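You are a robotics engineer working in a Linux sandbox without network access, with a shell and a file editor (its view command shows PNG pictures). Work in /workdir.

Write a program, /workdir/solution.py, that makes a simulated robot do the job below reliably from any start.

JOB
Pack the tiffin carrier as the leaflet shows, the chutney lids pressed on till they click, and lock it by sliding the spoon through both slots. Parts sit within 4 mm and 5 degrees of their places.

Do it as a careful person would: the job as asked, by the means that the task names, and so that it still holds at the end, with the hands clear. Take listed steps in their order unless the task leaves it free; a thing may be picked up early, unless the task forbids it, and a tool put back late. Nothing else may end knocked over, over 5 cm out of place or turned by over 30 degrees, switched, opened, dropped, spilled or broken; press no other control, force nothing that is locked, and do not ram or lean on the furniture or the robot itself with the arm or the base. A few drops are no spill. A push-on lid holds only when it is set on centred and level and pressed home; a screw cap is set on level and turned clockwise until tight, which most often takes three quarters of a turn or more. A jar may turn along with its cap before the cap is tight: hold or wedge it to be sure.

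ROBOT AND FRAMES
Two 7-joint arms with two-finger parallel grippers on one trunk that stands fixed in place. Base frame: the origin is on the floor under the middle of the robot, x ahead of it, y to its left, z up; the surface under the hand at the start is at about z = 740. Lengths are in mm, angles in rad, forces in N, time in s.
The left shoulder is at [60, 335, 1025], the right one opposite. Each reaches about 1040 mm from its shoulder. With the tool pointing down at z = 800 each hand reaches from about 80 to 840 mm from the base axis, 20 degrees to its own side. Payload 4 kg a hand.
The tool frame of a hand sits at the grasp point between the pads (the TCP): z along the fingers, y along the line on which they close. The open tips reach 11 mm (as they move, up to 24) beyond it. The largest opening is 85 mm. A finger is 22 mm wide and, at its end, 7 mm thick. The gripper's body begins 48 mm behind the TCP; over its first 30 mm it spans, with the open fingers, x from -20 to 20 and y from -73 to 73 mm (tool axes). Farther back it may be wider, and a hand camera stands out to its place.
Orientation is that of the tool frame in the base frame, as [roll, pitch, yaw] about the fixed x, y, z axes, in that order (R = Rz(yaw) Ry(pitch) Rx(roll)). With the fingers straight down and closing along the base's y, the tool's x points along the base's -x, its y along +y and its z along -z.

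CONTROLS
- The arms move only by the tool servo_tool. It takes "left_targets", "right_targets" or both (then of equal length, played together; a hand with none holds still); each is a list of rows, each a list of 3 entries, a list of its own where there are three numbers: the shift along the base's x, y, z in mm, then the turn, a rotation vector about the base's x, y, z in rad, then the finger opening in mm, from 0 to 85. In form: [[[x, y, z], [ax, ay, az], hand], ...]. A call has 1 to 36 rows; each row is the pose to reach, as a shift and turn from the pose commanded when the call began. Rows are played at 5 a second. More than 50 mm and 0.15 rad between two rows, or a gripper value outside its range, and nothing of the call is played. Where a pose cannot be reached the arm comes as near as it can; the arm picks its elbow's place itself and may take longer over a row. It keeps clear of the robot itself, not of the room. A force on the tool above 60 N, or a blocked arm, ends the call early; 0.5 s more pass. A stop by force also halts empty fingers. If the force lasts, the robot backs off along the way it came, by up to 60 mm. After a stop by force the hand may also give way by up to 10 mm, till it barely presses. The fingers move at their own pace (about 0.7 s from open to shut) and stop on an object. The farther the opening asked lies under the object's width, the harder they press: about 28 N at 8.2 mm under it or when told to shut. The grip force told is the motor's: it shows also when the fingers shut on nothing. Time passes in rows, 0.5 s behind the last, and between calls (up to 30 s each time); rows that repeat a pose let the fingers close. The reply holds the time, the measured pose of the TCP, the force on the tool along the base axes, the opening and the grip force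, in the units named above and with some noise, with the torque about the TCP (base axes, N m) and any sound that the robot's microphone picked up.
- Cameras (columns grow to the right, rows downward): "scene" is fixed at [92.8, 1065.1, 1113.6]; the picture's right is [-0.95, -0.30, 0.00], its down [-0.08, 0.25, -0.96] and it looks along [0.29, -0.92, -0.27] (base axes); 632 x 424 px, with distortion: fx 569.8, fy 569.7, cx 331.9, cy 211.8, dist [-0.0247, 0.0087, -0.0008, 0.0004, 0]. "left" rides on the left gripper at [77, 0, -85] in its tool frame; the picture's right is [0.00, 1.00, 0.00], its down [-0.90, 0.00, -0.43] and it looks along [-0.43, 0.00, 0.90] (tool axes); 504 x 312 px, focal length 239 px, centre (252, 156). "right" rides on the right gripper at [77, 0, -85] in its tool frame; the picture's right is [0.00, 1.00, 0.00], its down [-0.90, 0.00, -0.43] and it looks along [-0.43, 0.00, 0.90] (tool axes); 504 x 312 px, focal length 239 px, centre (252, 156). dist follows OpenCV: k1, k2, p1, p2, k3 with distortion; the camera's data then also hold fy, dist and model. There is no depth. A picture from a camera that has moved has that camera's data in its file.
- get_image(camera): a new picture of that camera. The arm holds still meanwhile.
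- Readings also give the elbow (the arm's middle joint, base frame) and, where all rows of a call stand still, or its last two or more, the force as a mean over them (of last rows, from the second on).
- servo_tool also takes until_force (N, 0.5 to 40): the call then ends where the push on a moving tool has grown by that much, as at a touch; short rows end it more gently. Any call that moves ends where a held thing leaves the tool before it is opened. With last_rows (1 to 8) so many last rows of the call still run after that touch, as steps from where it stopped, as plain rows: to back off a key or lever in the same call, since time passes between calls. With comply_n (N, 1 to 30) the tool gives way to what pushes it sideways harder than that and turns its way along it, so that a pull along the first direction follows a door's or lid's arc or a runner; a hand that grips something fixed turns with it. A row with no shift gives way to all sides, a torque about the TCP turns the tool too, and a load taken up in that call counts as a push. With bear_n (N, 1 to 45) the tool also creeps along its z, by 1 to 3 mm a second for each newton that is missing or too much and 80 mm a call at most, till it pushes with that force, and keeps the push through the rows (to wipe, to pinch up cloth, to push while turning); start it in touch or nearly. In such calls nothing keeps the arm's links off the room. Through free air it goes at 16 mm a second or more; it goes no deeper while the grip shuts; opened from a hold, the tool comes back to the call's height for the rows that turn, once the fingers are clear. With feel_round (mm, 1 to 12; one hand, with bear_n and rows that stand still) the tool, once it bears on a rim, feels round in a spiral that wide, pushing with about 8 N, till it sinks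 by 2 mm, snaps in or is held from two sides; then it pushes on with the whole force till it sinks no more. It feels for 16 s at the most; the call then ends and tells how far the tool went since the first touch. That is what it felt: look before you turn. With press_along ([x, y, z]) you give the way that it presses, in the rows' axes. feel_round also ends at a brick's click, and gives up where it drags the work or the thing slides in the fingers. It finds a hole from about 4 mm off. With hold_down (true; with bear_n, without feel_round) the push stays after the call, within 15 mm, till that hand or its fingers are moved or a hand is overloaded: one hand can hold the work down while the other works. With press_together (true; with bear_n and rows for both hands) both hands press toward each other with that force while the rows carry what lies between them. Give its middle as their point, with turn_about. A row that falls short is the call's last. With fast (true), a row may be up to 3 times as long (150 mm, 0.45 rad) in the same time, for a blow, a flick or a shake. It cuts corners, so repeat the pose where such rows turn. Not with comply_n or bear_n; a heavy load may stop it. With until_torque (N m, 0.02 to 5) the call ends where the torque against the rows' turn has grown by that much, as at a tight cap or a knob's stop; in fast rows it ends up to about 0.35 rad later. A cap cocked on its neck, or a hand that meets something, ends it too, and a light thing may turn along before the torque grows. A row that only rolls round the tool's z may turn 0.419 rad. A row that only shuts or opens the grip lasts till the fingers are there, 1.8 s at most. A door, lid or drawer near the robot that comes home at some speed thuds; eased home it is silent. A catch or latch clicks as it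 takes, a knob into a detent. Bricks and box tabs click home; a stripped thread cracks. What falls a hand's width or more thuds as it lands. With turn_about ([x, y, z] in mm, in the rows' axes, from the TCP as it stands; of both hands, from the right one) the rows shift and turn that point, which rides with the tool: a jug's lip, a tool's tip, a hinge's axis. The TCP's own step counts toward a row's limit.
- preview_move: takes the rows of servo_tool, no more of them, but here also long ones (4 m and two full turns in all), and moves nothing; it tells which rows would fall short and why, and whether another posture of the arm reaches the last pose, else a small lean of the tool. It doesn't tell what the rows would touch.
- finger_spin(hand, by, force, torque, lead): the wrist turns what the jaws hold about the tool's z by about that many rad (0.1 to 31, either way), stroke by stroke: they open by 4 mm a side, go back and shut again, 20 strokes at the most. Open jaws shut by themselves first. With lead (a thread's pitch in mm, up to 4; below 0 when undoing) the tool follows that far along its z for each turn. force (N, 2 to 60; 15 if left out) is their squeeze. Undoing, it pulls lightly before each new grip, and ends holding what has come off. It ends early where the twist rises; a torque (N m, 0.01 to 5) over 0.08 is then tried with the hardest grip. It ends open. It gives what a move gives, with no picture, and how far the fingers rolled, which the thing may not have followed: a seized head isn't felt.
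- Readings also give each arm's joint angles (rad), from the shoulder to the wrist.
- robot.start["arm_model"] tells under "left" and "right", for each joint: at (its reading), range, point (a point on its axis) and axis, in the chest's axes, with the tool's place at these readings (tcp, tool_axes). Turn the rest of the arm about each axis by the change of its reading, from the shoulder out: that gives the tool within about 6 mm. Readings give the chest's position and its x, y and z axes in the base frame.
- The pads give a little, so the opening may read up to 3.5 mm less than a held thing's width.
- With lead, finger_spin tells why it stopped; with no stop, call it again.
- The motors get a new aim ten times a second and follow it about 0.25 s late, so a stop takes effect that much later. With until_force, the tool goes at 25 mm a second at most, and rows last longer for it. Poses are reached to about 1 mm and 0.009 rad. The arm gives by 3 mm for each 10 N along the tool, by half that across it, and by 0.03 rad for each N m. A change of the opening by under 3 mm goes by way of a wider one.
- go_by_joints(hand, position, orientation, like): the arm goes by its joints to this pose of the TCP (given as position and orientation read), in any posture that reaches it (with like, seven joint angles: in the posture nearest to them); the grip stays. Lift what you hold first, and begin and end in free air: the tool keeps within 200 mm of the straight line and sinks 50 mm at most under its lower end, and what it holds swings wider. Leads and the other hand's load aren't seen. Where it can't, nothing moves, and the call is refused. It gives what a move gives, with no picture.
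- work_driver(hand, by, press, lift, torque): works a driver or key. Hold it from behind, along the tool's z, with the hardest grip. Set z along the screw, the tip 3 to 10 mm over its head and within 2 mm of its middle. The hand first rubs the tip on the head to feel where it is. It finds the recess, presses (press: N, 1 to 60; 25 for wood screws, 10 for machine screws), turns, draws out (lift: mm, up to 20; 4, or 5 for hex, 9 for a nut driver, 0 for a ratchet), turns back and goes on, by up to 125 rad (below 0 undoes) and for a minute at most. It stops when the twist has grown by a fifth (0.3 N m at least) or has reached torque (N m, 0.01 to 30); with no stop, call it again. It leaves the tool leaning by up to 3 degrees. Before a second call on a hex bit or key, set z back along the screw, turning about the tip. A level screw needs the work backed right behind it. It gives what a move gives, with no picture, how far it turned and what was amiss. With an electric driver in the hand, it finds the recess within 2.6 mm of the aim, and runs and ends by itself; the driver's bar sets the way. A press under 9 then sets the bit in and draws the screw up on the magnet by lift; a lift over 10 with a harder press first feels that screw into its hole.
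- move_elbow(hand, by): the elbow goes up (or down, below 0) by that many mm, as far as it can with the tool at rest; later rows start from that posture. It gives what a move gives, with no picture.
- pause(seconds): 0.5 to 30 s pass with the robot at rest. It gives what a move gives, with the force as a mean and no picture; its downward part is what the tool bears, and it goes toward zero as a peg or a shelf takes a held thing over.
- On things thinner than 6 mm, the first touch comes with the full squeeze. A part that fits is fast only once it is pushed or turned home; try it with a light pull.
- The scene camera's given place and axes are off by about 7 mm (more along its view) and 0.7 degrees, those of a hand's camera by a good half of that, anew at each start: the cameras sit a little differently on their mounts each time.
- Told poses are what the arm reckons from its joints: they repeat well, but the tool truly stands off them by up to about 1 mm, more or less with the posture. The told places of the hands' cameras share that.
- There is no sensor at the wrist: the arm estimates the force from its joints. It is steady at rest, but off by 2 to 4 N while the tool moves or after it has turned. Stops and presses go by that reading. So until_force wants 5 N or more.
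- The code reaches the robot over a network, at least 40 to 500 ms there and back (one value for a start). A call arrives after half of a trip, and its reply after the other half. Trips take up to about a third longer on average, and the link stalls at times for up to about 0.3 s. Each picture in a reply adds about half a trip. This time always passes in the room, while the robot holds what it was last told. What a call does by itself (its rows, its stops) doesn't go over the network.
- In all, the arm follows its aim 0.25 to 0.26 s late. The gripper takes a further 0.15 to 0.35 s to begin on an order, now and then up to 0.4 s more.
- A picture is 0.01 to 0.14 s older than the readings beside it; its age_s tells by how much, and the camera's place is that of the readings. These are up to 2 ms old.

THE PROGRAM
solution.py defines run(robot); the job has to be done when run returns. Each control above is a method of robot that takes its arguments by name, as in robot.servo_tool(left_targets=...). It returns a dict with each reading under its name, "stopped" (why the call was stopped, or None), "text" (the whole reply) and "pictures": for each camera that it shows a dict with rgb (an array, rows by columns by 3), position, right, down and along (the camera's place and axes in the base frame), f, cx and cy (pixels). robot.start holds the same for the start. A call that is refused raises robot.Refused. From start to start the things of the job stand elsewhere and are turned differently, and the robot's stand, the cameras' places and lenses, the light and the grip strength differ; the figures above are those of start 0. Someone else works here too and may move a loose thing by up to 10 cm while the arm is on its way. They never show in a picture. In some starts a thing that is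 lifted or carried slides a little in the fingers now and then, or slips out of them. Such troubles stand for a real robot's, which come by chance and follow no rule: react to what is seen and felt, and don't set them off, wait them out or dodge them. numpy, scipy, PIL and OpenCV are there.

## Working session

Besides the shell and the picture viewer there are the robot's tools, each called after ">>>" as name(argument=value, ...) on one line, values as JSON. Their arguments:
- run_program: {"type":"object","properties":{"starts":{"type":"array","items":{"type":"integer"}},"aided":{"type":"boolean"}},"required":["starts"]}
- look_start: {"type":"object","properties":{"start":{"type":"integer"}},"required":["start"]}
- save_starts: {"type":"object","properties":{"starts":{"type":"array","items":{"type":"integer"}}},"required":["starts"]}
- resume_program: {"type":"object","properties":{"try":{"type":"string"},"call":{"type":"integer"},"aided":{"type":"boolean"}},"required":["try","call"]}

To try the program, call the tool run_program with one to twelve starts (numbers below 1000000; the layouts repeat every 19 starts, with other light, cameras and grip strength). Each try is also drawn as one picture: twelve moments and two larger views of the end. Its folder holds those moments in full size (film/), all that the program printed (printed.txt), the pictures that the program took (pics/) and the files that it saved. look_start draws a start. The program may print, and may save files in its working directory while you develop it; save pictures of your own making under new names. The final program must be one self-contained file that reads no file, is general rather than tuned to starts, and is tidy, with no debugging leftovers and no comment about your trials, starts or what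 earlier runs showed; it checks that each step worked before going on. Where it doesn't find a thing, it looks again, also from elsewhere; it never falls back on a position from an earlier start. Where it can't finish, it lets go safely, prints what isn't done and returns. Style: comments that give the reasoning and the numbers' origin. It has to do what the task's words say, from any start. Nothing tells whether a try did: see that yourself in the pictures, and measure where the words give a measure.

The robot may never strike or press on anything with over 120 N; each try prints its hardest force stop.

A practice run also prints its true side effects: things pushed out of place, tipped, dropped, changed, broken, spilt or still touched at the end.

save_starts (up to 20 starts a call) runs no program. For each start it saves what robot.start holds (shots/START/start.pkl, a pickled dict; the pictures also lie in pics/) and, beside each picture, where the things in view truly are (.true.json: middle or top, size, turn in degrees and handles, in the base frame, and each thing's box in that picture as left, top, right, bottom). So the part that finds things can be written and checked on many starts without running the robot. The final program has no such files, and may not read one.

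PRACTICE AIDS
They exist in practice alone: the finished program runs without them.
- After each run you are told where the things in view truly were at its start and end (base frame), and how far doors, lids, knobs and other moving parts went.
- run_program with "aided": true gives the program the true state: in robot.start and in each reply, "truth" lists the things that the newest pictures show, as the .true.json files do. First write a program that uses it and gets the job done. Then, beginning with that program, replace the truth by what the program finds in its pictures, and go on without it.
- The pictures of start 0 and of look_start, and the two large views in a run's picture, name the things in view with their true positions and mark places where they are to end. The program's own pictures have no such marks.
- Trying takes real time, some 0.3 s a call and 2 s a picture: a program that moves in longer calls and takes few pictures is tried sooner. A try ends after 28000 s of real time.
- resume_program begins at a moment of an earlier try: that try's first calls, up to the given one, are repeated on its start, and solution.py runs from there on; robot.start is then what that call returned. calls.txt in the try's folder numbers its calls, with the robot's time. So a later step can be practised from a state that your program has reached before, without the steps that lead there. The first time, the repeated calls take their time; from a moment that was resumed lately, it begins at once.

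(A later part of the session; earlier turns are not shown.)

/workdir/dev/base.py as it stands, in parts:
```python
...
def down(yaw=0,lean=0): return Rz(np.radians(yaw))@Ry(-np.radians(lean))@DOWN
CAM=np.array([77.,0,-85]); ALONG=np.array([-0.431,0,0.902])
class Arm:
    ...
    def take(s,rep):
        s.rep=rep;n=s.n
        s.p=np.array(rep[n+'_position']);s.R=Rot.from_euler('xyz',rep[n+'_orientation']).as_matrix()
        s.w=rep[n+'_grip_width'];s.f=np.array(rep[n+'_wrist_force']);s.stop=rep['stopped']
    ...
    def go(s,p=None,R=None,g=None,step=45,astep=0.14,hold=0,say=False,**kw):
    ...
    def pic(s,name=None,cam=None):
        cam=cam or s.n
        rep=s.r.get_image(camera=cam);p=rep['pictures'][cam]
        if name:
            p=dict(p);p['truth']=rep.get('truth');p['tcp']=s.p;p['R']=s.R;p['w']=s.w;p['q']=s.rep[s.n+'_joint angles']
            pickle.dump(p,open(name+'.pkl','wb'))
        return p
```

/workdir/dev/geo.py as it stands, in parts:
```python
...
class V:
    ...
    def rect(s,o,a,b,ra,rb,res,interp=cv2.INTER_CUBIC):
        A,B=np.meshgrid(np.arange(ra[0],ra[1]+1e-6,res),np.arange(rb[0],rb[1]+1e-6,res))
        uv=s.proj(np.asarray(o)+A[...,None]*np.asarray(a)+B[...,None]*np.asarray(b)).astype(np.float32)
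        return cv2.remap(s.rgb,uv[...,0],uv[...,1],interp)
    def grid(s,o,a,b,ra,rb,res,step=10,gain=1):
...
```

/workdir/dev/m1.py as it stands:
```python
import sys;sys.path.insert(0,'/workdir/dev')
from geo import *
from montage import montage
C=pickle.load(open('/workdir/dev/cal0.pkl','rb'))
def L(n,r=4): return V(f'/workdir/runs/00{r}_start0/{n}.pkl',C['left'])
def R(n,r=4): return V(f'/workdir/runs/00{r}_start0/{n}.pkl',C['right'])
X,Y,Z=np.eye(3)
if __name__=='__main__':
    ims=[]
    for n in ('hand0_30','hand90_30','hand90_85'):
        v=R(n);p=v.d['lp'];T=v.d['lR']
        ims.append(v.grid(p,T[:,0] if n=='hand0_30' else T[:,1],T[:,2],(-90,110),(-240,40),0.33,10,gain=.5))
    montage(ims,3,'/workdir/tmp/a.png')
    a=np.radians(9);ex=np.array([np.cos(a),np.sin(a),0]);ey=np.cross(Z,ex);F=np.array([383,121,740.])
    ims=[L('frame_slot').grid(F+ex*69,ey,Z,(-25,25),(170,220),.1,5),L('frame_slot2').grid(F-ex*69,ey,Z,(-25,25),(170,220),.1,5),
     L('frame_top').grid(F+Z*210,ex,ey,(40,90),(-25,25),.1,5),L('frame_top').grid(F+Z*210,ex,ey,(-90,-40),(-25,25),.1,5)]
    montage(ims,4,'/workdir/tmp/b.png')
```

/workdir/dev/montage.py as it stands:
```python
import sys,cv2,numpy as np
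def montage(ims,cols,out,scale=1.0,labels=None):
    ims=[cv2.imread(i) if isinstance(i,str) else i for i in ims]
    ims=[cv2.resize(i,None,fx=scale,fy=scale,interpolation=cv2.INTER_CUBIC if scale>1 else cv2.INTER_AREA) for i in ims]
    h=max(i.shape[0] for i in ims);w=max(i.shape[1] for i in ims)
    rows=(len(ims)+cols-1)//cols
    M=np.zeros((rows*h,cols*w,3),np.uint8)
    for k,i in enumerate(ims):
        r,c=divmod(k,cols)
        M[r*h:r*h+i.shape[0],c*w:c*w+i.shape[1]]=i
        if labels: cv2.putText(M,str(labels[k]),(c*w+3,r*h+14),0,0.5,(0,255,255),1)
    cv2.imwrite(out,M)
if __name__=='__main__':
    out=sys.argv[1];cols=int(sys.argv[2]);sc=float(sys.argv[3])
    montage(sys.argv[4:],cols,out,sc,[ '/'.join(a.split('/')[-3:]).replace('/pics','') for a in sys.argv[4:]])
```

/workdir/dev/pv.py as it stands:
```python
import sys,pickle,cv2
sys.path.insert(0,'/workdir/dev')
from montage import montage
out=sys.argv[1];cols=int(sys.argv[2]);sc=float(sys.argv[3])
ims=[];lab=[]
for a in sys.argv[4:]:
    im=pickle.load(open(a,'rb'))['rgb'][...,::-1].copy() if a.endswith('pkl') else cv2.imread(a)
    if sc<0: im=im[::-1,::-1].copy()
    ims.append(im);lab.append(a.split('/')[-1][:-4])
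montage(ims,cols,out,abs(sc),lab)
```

View /workdir/tmp/a.png

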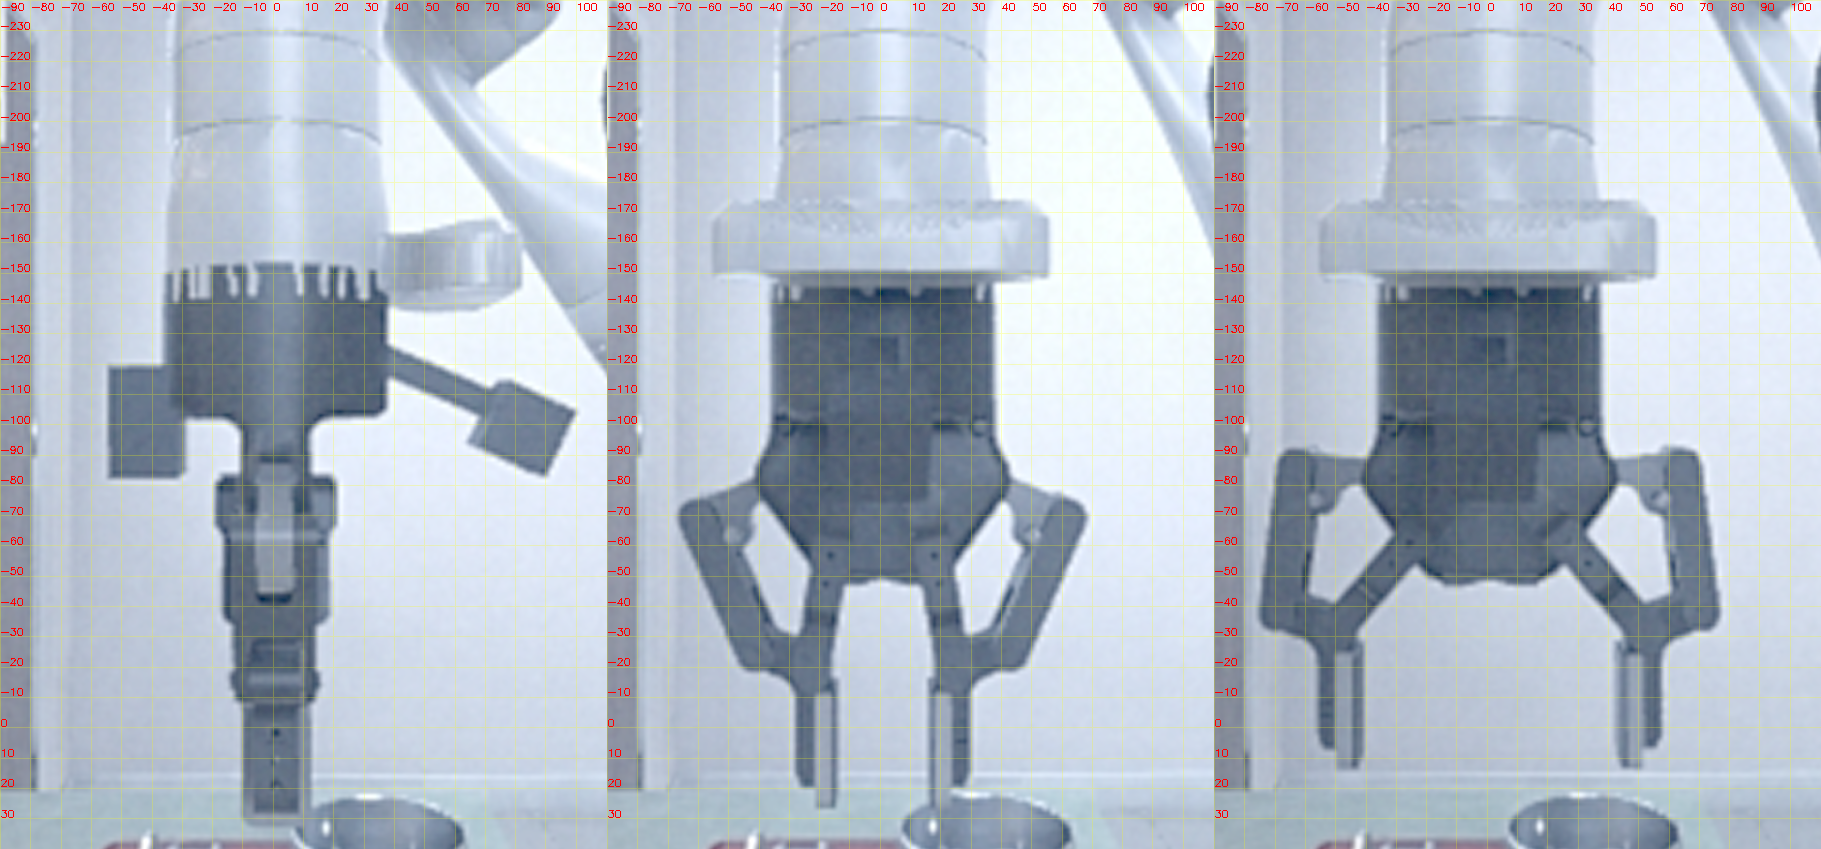

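View /workdir/tmp/b.png

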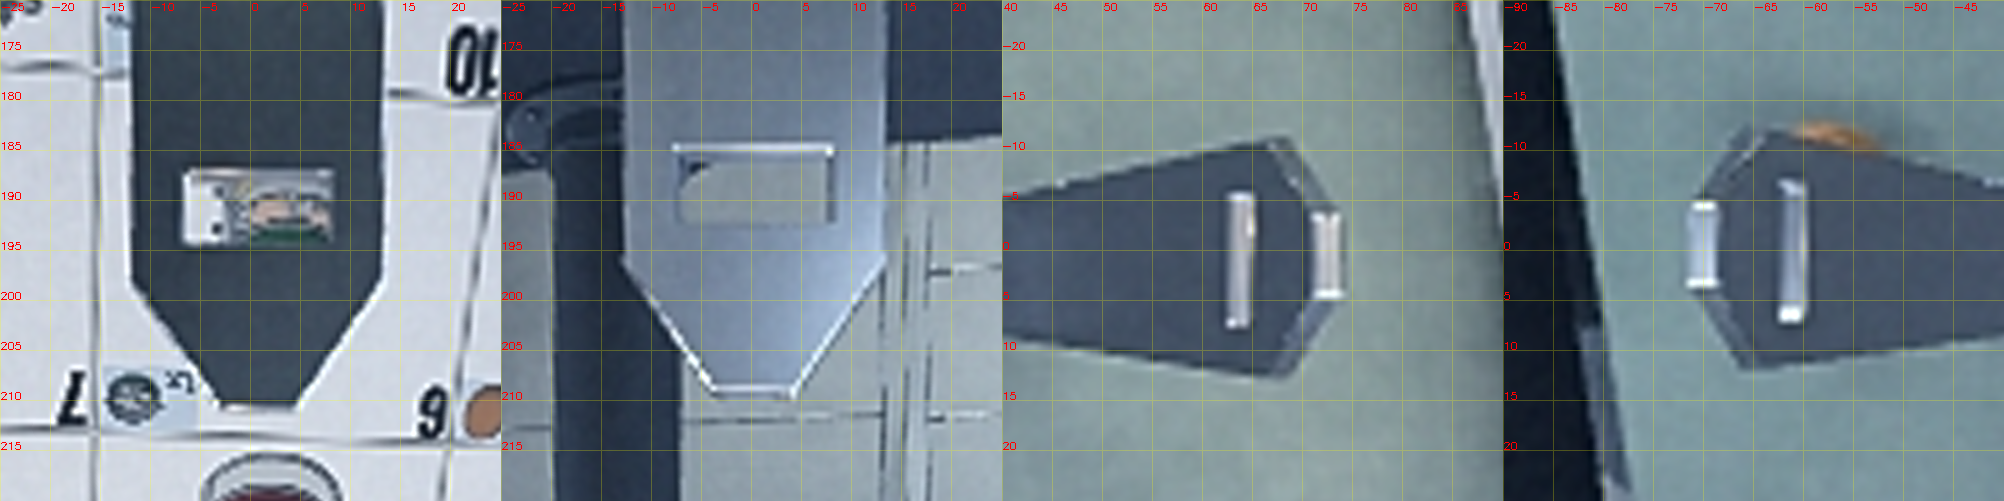

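```bash
cd /workdir && cat > dev/m2.py <<'E'
from m1 import *
ims=[L('yellow_top').grid([324,490,800],-Y,X,(-85,85),(-75,75),.27,10),
L('green_top').grid([324,320,754],-Y,X,(-85,85),(-75,75),.27,10),
L('lid_top').grid([474,490,750],-Y,X,(-85,85),(-75,75),.27,10),
L('yellow_b').grid([324,490,744],X,Z,(-85,85),(-20,90),.27,10),
L('red_a',3).grid([474,320,744],-Y,Z,(-85,85),(-20,90),.27,10),
L('lid_c').grid([474,490,744],[np.cos(np.radians(50)),np.sin(np.radians(50)),0],Z,(-85,85),(-60,50),.27,10)]
cv2.imwrite('/workdir/tmp/a.png',np.vstack([np.hstack(ims[:3]),np.hstack(ims[3:])]))
E
cd dev; python3 m2.py
```

```text
(no output)
```

View /workdir/tmp/a.png

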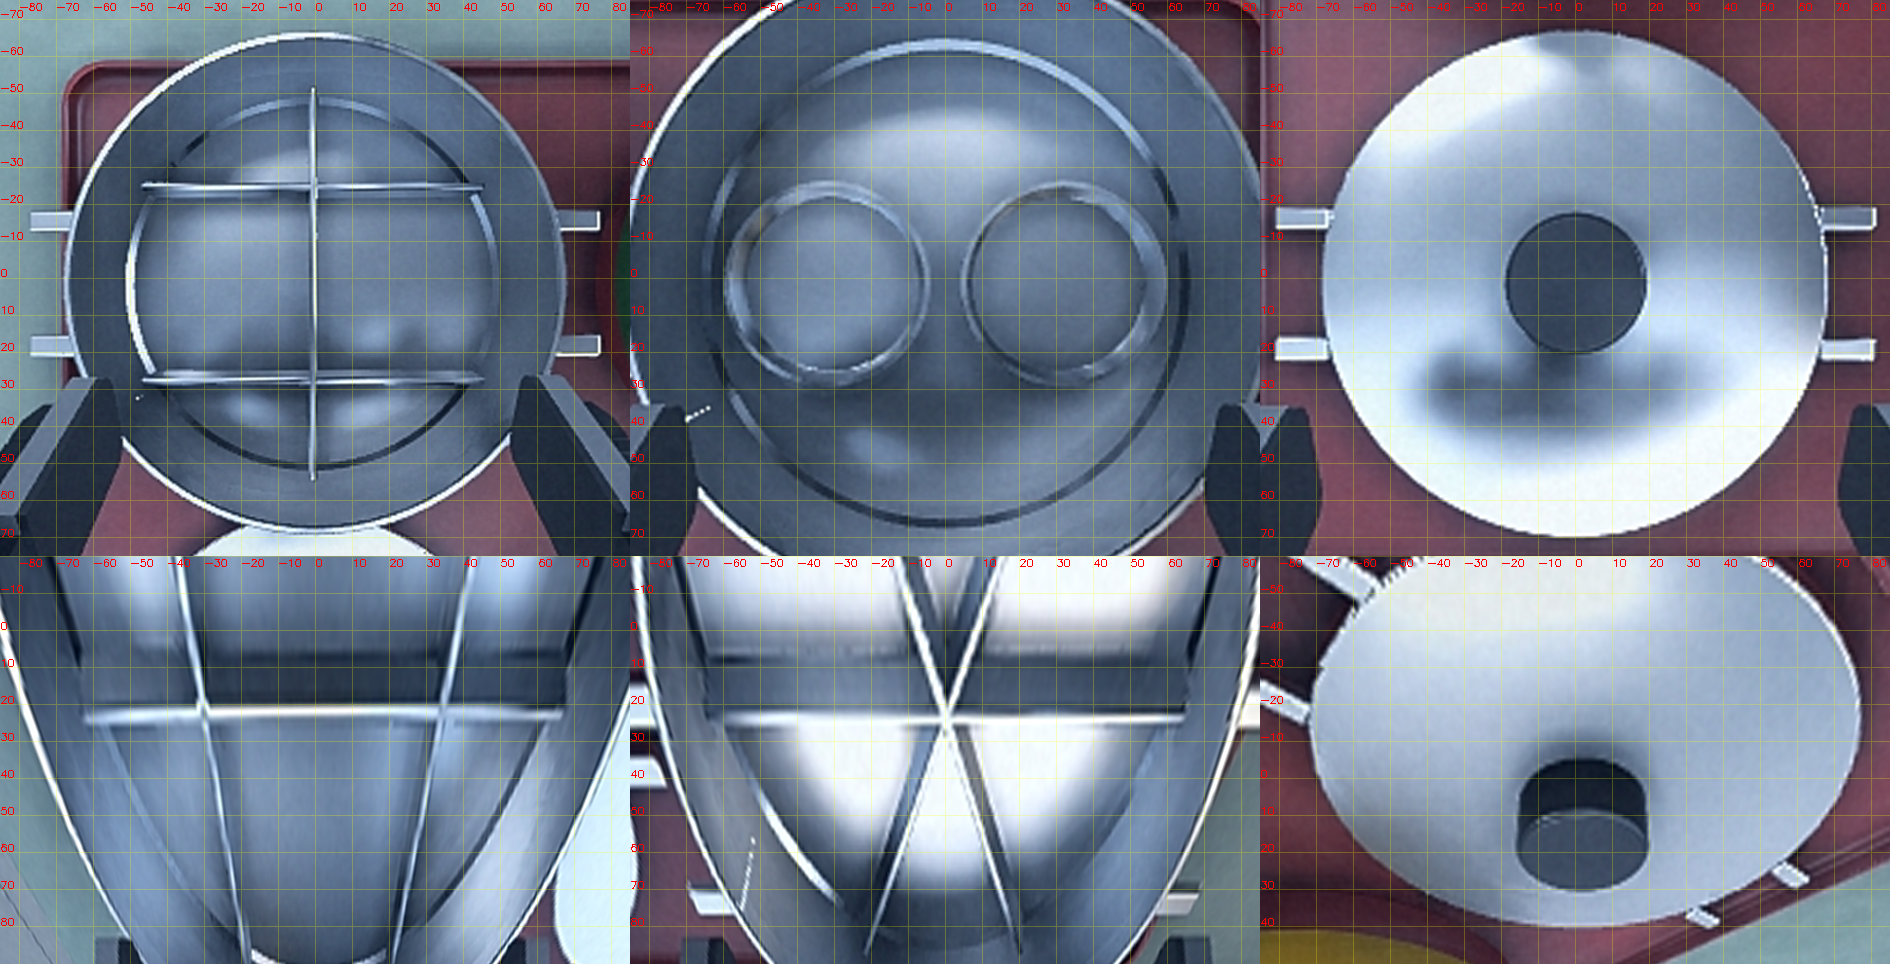

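```bash
cd /workdir && cat > dev/m3.py <<'E'
from m1 import *
o=np.array([652,105,870.]);up=np.array([.5,0,.866]);a=np.array([0,-1.,0]);n=np.cross(a,up);o=o+n*1.2
ims=[]
for nm,u,y in (('s3',68,-55),('s4',68,-160),('s5',-20,165)):
    im=L(nm,3).rect(o+up*u+[0,y,0],a,-up,(-38,27),(-36,46),.1,cv2.INTER_LANCZOS4)[...,::-1].copy()
    im=np.clip(im*1.35,0,255).astype(np.uint8)
    cv2.imwrite(f'/workdir/tmp/{nm}.png',im);ims.append(im)
montage(ims,3,'/workdir/tmp/a.png')
E
cd dev; python3 m3.py
```

```text
(no output)
```

View /workdir/tmp/a.png

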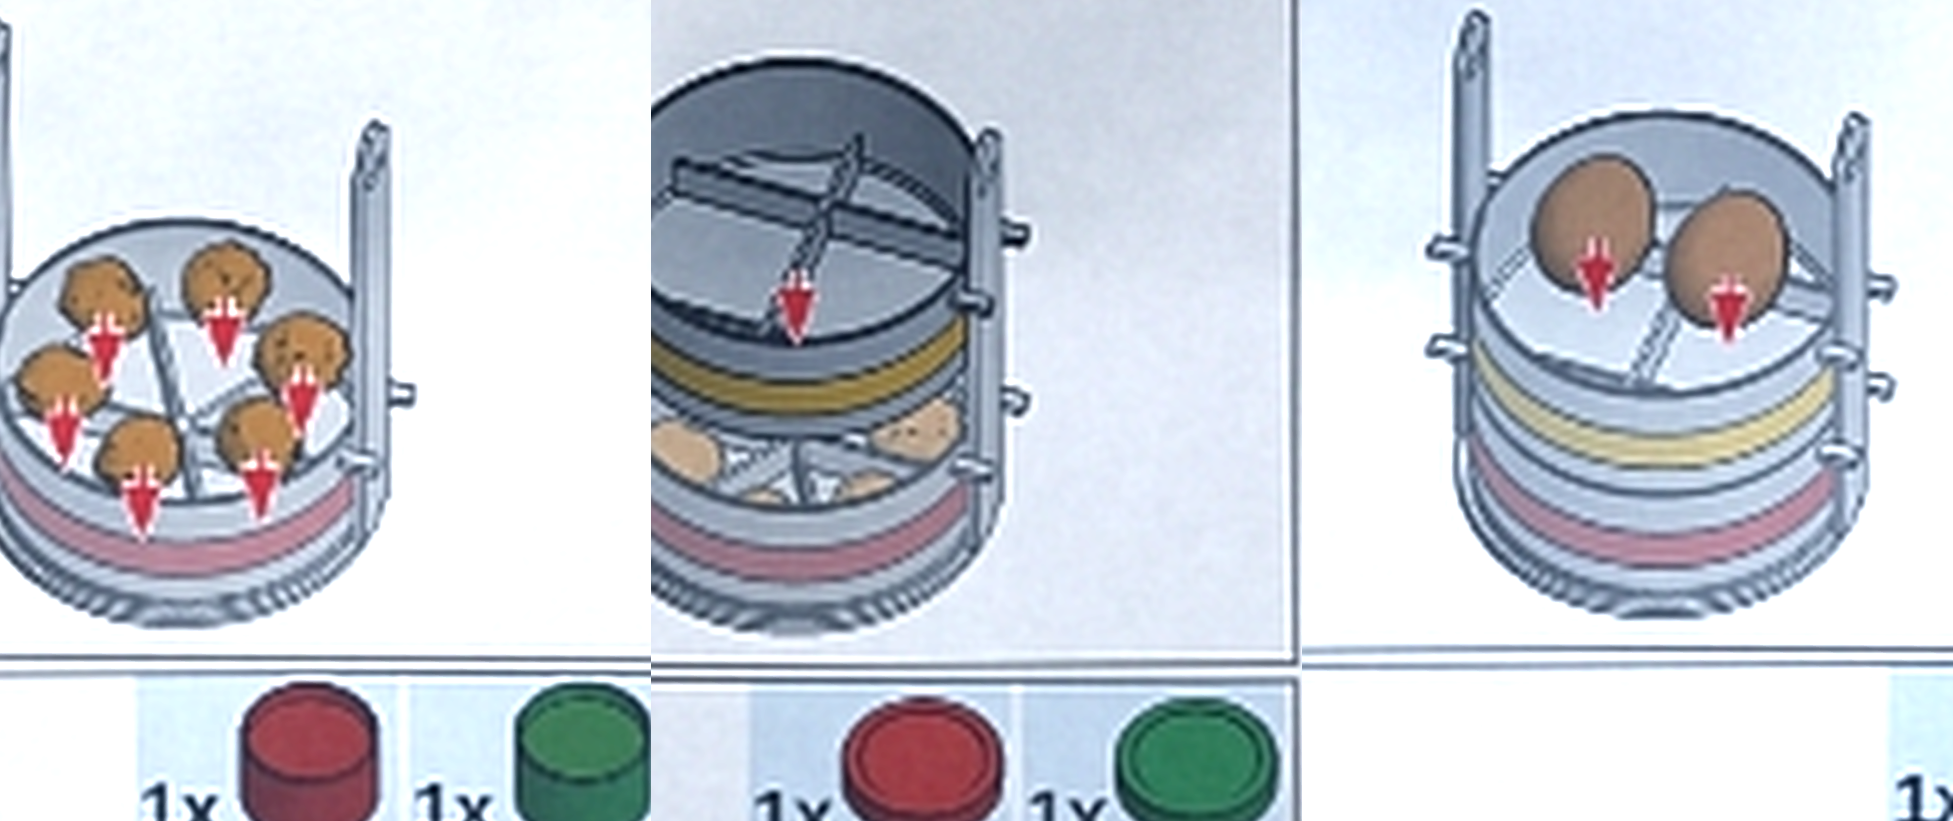

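```bash
cd /workdir && cat > dev/m4.py <<'E'
from m1 import *
o=np.array([652,105,870.]);up=np.array([.5,0,.866]);a=np.array([0,-1.,0]);n=np.cross(a,up);o=o+n*1.2
im0=L('leaf11',2).grid(o+up*-100+[0,-62,0],a,-up,(-50,50),(-25,25),.11,10)
im1=R('spoon_top',3).grid([501,-144,758],-Y,-X,(-120,120),(-30,30),.264,10)
im2=R('spoon_a',3).grid([501,-144,744],-Y,-Z,(-120,120),(-40,20),.264,10)
im3=R('plid_top',3).grid([441,-178,756],-Y,-X,(-110,40),(-35,35),.165,10)
im4=R('plid_a',3).grid([441,-178,744],-Y,-Z,(-110,40),(-50,20),.165,10)
w=min(i.shape[1] for i in(im0,im1,im3))
montage([im0[:,:w],np.vstack([im1,im2])[:,:w],im3[:,:w],im4[:,:w]],2,'/workdir/tmp/a.png')
E
cd dev; python3 m4.py
```

```text
(no output)
```

View /workdir/tmp/a.png

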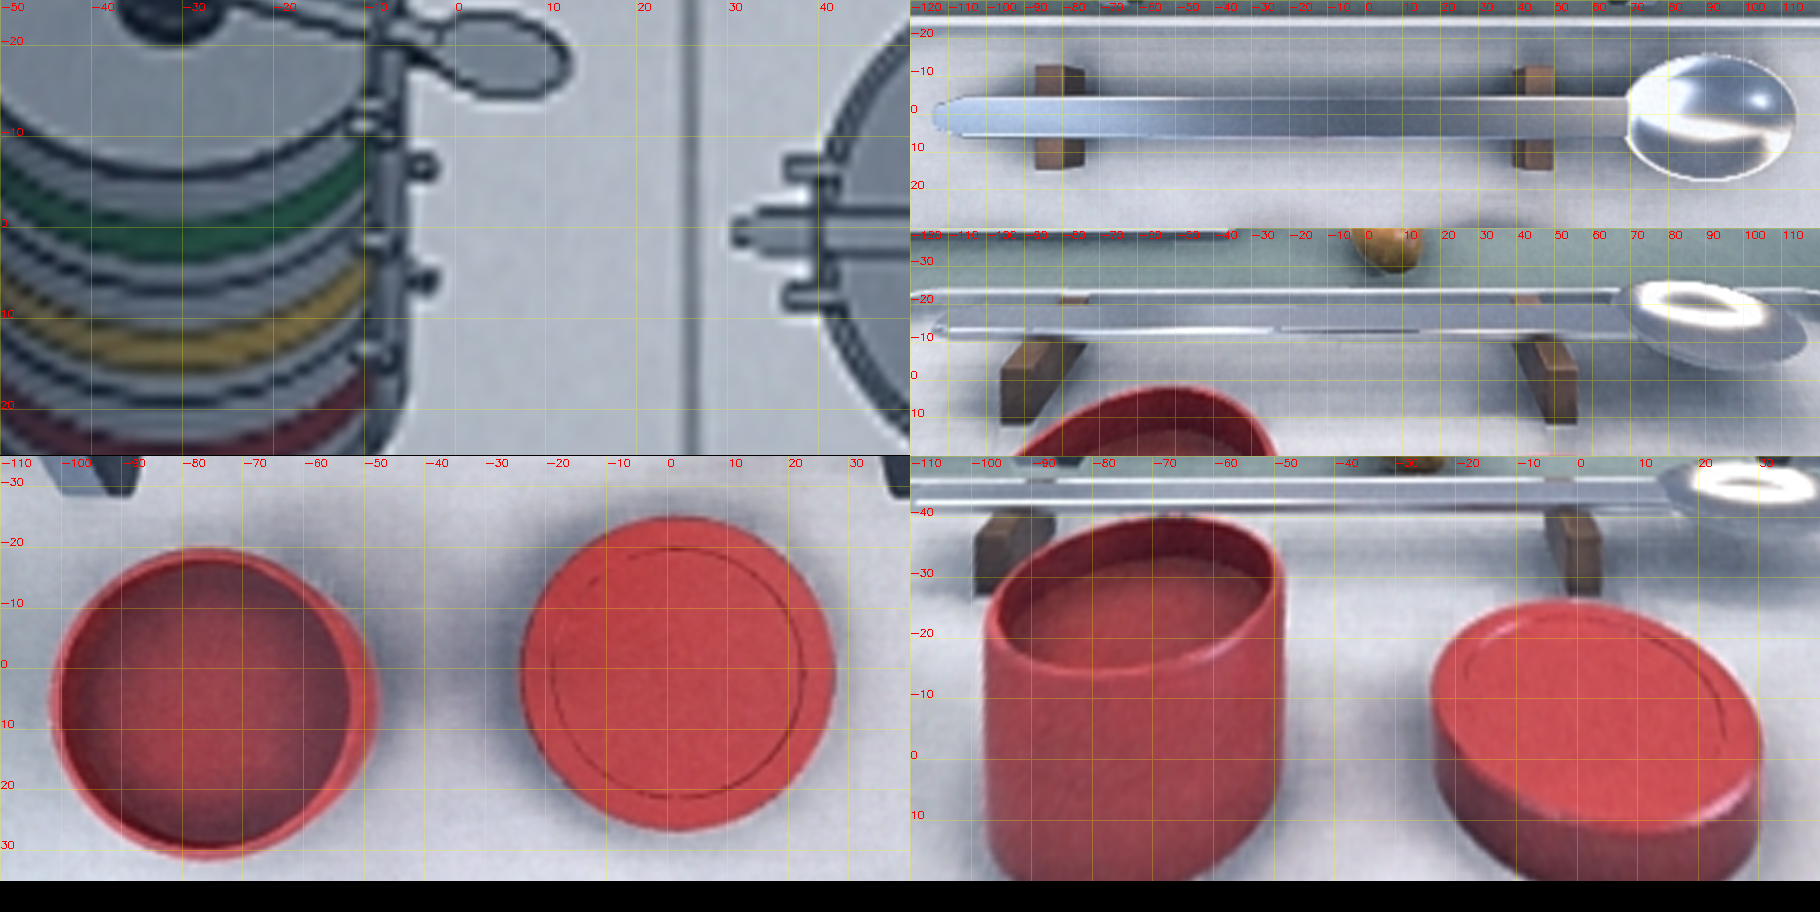

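```bash
cd /workdir
cat > dev/e4.py <<'E'
def run(robot):
    L=Arm(robot,'left');R=Arm(robot,'right')
    def show(t):
        print(t,L.rep['time_s'],(L.p-L.cp).round(1),(Rot.from_matrix(L.R@L.cR.T).as_rotvec()*1000).round(0),L.f,L.w)
    for p,y in (([300,250,1000],90),([500,300,900],180)):
        L.go(p,down(y));show('go')
        for k in range(3):
            L.take(robot.pause(seconds=0.5));show(' pause')
        aim=np.array(p)
        for k in range(3):
            L.go(L.cp+aim-L.p,down(y)@L.R.T@L.cR);print(' corr',(L.p-aim).round(1),(Rot.from_matrix(L.R@down(y).T).as_rotvec()*1000).round(0))
    r=robot.get_image(camera='left');print([k for k in r]);c=r['pictures']['left'];print((c['position']-L.p)@L.R)
    L.go([500,220,1000],g=0);L.go([500,200,790]);show('above')
    L.go([500,200,755],step=2,until_force=5);print(L.rep['text'].split('right_pos')[0],L.rep['text'].split('chest axes')[1])
    for k in range(2):
        L.take(robot.pause(seconds=0.5));show(' pause')
    for k in range(4):
        L.go(L.cp+[0,0,-1],hold=2);print(L.p,L.f)
    L.go(L.cp+[0,0,30],hold=2);show('up')
    L.go([500,200,755],step=5,until_force=6);print(L.rep['time_s'])
    L.go(L.cp+[0,0,2],hold=2);show('up')
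    L.go(hold=10,bear_n=15);print(L.rep['text'].split('right_pos')[0],L.rep['text'].split('chest axes')[1])
    L.go(L.cp+[0,0,30],hold=2);show('up')
E
cat dev/base.py dev/e4.py > solution.py
```

```text
(no output)
```

>>> run_program(starts=[0])

```text
start 0: the program ran to its end; ended at 39 s after 29 calls; force stops 0; side effects: none; picture: runs/005_start0/film.png
truly, at the start (base frame, mm): tiffin frame middle [383.0, 121.0, 845.0], turned 9.0 degrees; red-banded tin middle [474.0, 320.0, 772.0], turned -90.0 degrees; yellow-banded tin middle [324.0, 490.0, 772.0], turned -90.0 degrees; green-banded tin middle [324.0, 320.0, 772.0], turned -90.0 degrees; fried pakoda middle [249.0, 191.0, 752.0], turned -59.0 degrees; fried pakoda middle [219.0, -120.0, 752.0], turned 81.0 degrees; fried pakoda middle [570.0, -154.0, 752.0], turned -3.0 degrees; fried pakoda middle [313.0, -73.0, 756.0], turned 120.0 degrees; fried pakoda middle [257.0, 85.0, 752.0], turned 91.0 degrees; fried pakoda middle [271.0, -16.0, 756.0], turned -101.0 degrees; hard-boiled egg middle [526.0, -372.0, 760.0], turned 33.0 degrees; hard-boiled egg middle [247.0, -362.0, 760.0], turned -73.0 degrees; mint chutney pot middle [433.0, -24.0, 760.0], turned -147.0 degrees; tomato chutney pot middle [437.0, -107.0, 760.0], turned -90.0 degrees; tiffin lid middle [474.0, 490.0, 755.0], turned -90.0 degrees; locking spoon middle [501.0, -144.0, 757.0], turned -90.0 degrees
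truly, at the end (base frame, mm): tiffin frame middle [383.0, 121.0, 845.0], turned 9.0 degrees; red-banded tin middle [474.0, 320.0, 772.0], turned -90.0 degrees; yellow-banded tin middle [324.0, 490.0, 772.0], turned -90.0 degrees; green-banded tin middle [324.0, 320.0, 772.0], turned -90.0 degrees; fried pakoda middle [249.0, 191.0, 752.0], turned -59.0 degrees; fried pakoda middle [219.0, -120.0, 752.0], turned 81.0 degrees; fried pakoda middle [570.0, -154.0, 752.0], turned -3.0 degrees; fried pakoda middle [313.0, -73.0, 756.0], turned 120.0 degrees; fried pakoda middle [257.0, 85.0, 752.0], turned 91.0 degrees; fried pakoda middle [271.0, -16.0, 756.0], turned -101.0 degrees; hard-boiled egg middle [526.0, -372.0, 760.0], turned 33.0 degrees; hard-boiled egg middle [247.0, -362.0, 760.0], turned -73.0 degrees; mint chutney pot middle [433.0, -24.0, 760.0], turned -147.0 degrees; tomato chutney pot middle [437.0, -107.0, 760.0], turned -90.0 degrees; tiffin lid middle [474.0, 490.0, 755.0], turned -90.0 degrees; locking spoon middle [501.0, -144.0, 757.0], turned -90.0 degrees
2. -2. -3.]
 corr [-0.4  0.  -0.2] [ 2. -2.  5.]
 corr [ 0.1 -0.6 -0.2] [-9.  4.  6.]
go 11.5 [-0.1  0.1 -0.2] [-1. -0.  2.] [ 0.2 -0.7 -1.1] 85.2
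 pause 12.5 [-0.2  0.  -0.3] [-0. -3. -2.] [ 0.3 -0.8 -1. ] 85.2
 pause 13.8 [-0.2  0.  -0.3] [-0. -3. -2.] [ 0.4 -0.9 -1.1] 85.2
 pause 14.9 [-0.2  0.1 -0.3] [-0. -3. -2.] [ 0.3 -0.9 -1.1] 85.2
 corr [-0.2  0.  -0.3] [-0. -3. -2.]
 corr [0.2 0.1 0.9] [ 5.  7. -2.]
 corr [-0.6  0.  -0.8] [-2. -0.  9.]
['stopped', 'text', 'taken', 'pictures']
[ 78.31032869  -0.66019079 -84.80115901]
above 20.3 [-0.3 -0.5  0.1] [ 0. -1.  1.] [-0.7 -1.3 -2. ] 0.0
STOP left stopped in row 15 (left hand): the force on the tool changed by as much as was asked; the commanded pose now lies on the row's line, as far along as the tool got [499.8 200.  764. ] [1.8 0.7 0.9]
time_s: 24.0
left_position: [499.8, 200.0, 764.0]
left_orientation: [3.138, -0.002, 0.005]
left_wrist_force: [1.8, 0.7, 0.9]
left_moment: [-0.1, 0.29, 0.02]
left_grip_width: 0.0
left_gripper_force: 22.9
left_joint angles: [0.22, 0.745, -0.093, 1.813, 0.108, 0.585, -0.384]
left_elbow: [339.0, 273.1, 1335.1]
 : [[1.0, 0.0, 0.0], [0.0, 1.0, 0.0], [0.0, 0.0, 1.0]]
stopped in row 15 (left hand): the force on the tool changed by as much as was asked; the commanded pose now lies on the row's line, as far along as the tool got
 pause 25.1 [0.2 0.  0. ] [ 0. -2. -0.] [1.8 0.8 0.3] 0.0
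 pause 26.1 [0.2 0.  0. ] [ 0. -2. -0.] [1.8 0.9 0.3] 0.0
[500.  200.  763.9] [1.1 0.9 2.8]
[500.  200.  763.9] [0.6 1.1 4.7]
[500.  200.  763.9] [0.1 1.4 6.9]
[500.  200.  763.9] [-0.4  1.5  9.1]
up 32.1 [ 0.4 -0.3 -0.3] [-2. -2. -0.] [1.2 0.8 0.7] 0.0
STOP left stopped in row 8 (left hand): the force on the tool changed by as much as was asked; the commanded pose now lies on the row's line, as far along as the tool got [500.3 200.  764.3] [-1.9 -0.2 -0.2]
34.2
up 35.4 [0.  0.1 0.1] [-2. -2. -0.] [-1.7  0.  -2.1] 0.0
time_s: 38.2
left_position: [500.3, 199.9, 764.1]
left_orientation: [3.138, -0.002, 0.005]
left_wrist_force: [-6.9, 2.3, 16.0]
left_mean force: [-6.11, 2.07, 14.04]
left_moment: [0.01, -0.2, 0.06]
left_grip_width: 0.0
left_gripper_force: 22.2
left_joint angles: [0.222, 0.747, -0.089, 1.81, 0.105, 0.586, -0.38]
left_elbow: [340.0, 271.9, 1333.7]
 : [[1.0, 0.0, 0.0004], [0.0, 1.0, 0.0001], [-0.0004, -0.0001, 1.0]]
SHORT left t 39.3 aim [500.3 199.9 794.1] at [500.4 199.6 786.7] 0.002  [0.218, 0.702, -0.096, 1.798, 0.098, 0.646, -0.375] 
up 39.3 [0. 0. 0.] [0. 0. 0.] [-0.4  1.7  0.2] 0.0
```

```bash
cd /workdir; head -32 runs/005_start0/printed.txt | cut -c1-250
```

```text
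go 3.0 [0.1 0.1 0.4] [ 4. -6. -2.] [ 1.  -0.9 -0.5] 85.2
 pause 4.0 [-0.4  0.   0.1] [ 2. -2. -3.] [ 0.7 -0.7 -0.6] 85.2
 pause 5.1 [-0.4  0.   0.2] [ 2. -2. -3.] [ 0.6 -0.7 -0.7] 85.2
 pause 6.2 [-0.4  0.   0.2] [ 2. -2. -3.] [ 0.6 -0.8 -0.8] 85.2
 corr [0.4 0.4 0.4] [ 2. -2. -3.]
 corr [-0.4  0.  -0.2] [ 2. -2.  5.]
 corr [ 0.1 -0.6 -0.2] [-9.  4.  6.]
go 11.5 [-0.1  0.1 -0.2] [-1. -0.  2.] [ 0.2 -0.7 -1.1] 85.2
 pause 12.5 [-0.2  0.  -0.3] [-0. -3. -2.] [ 0.3 -0.8 -1. ] 85.2
 pause 13.8 [-0.2  0.  -0.3] [-0. -3. -2.] [ 0.4 -0.9 -1.1] 85.2
 pause 14.9 [-0.2  0.1 -0.3] [-0. -3. -2.] [ 0.3 -0.9 -1.1] 85.2
 corr [-0.2  0.  -0.3] [-0. -3. -2.]
 corr [0.2 0.1 0.9] [ 5.  7. -2.]
 corr [-0.6  0.  -0.8] [-2. -0.  9.]
['stopped', 'text', 'taken', 'pictures']
[ 78.31032869  -0.66019079 -84.80115901]
above 20.3 [-0.3 -0.5  0.1] [ 0. -1.  1.] [-0.7 -1.3 -2. ] 0.0
STOP left stopped in row 15 (left hand): the force on the tool changed by as much as was asked; the commanded pose now lies on the row's line, as far along as the tool got [499.8 200.  764. ] [1.8 0.7 0.9]
time_s: 24.0
left_position: [499.8, 200.0, 764.0]
left_orientation: [3.138, -0.002, 0.005]
left_wrist_force: [1.8, 0.7, 0.9]
left_moment: [-0.1, 0.29, 0.02]
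left_grip_width: 0.0
left_gripper_force: 22.9
left_joint angles: [0.22, 0.745, -0.093, 1.813, 0.108, 0.585, -0.384]
left_elbow: [339.0, 273.1, 1335.1]
 : [[1.0, 0.0, 0.0], [0.0, 1.0, 0.0], [0.0, 0.0, 1.0]]
stopped in row 15 (left hand): the force on the tool changed by as much as was asked; the commanded pose now lies on the row's line, as far along as the tool got
 pause 25.1 [0.2 0.  0. ] [ 0. -2. -0.] [1.8 0.8 0.3] 0.0
 pause 26.1 [0.2 0.  0. ] [ 0. -2. -0.] [1.8 0.9 0.3] 0.0
[500.  200.  763.9] [1.1 0.9 2.8]
```

```bash
cd /workdir
mkdir -p src && cat > dev/e5.py <<'E'
def run(robot):
    L=Arm(robot,'left');R=Arm(robot,'right')
    out=[]
    for n in ('left','right'): out.append(dict(robot.start['pictures'][n],hand=n,w=85.2))
    for A,B,sg,vs in ((L,R,1,[(400,330,20,10),(400,30,20,10),(430,480,90,-25.5),(480,380,180,-25.5),(470,130,180,-25.5),(430,80,270,-25.5)]),
                      (R,L,-1,[(400,-200,-20,10),(400,60,-20,10),(430,-330,-90,-25.5),(480,-270,-180,-25.5),(470,-30,-180,-25.5),(430,0,-270,-25.5)])):
        B.go([380,-560*sg,1090],down(180) if B is L else None)
        for x,y,yaw,lean in vs:
            Rr=down(yaw,lean)
            A.go(np.array([x,y,1160])-Rr@CAM,Rr,hold=2)
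            p1=A.p;R1=A.R
            c=A.pic();out.append(dict(c,hand=A.n,w=A.w,tcp=A.p,R=A.R,q=A.rep[A.n+'_joint angles']))
    pickle.dump(dict(views=out,truth=robot.start['truth'],scene=robot.start['pictures']['scene']),open('survey.pkl','wb'))
E
cat dev/base.py dev/e5.py > solution.py
```

```text
(no output)
```

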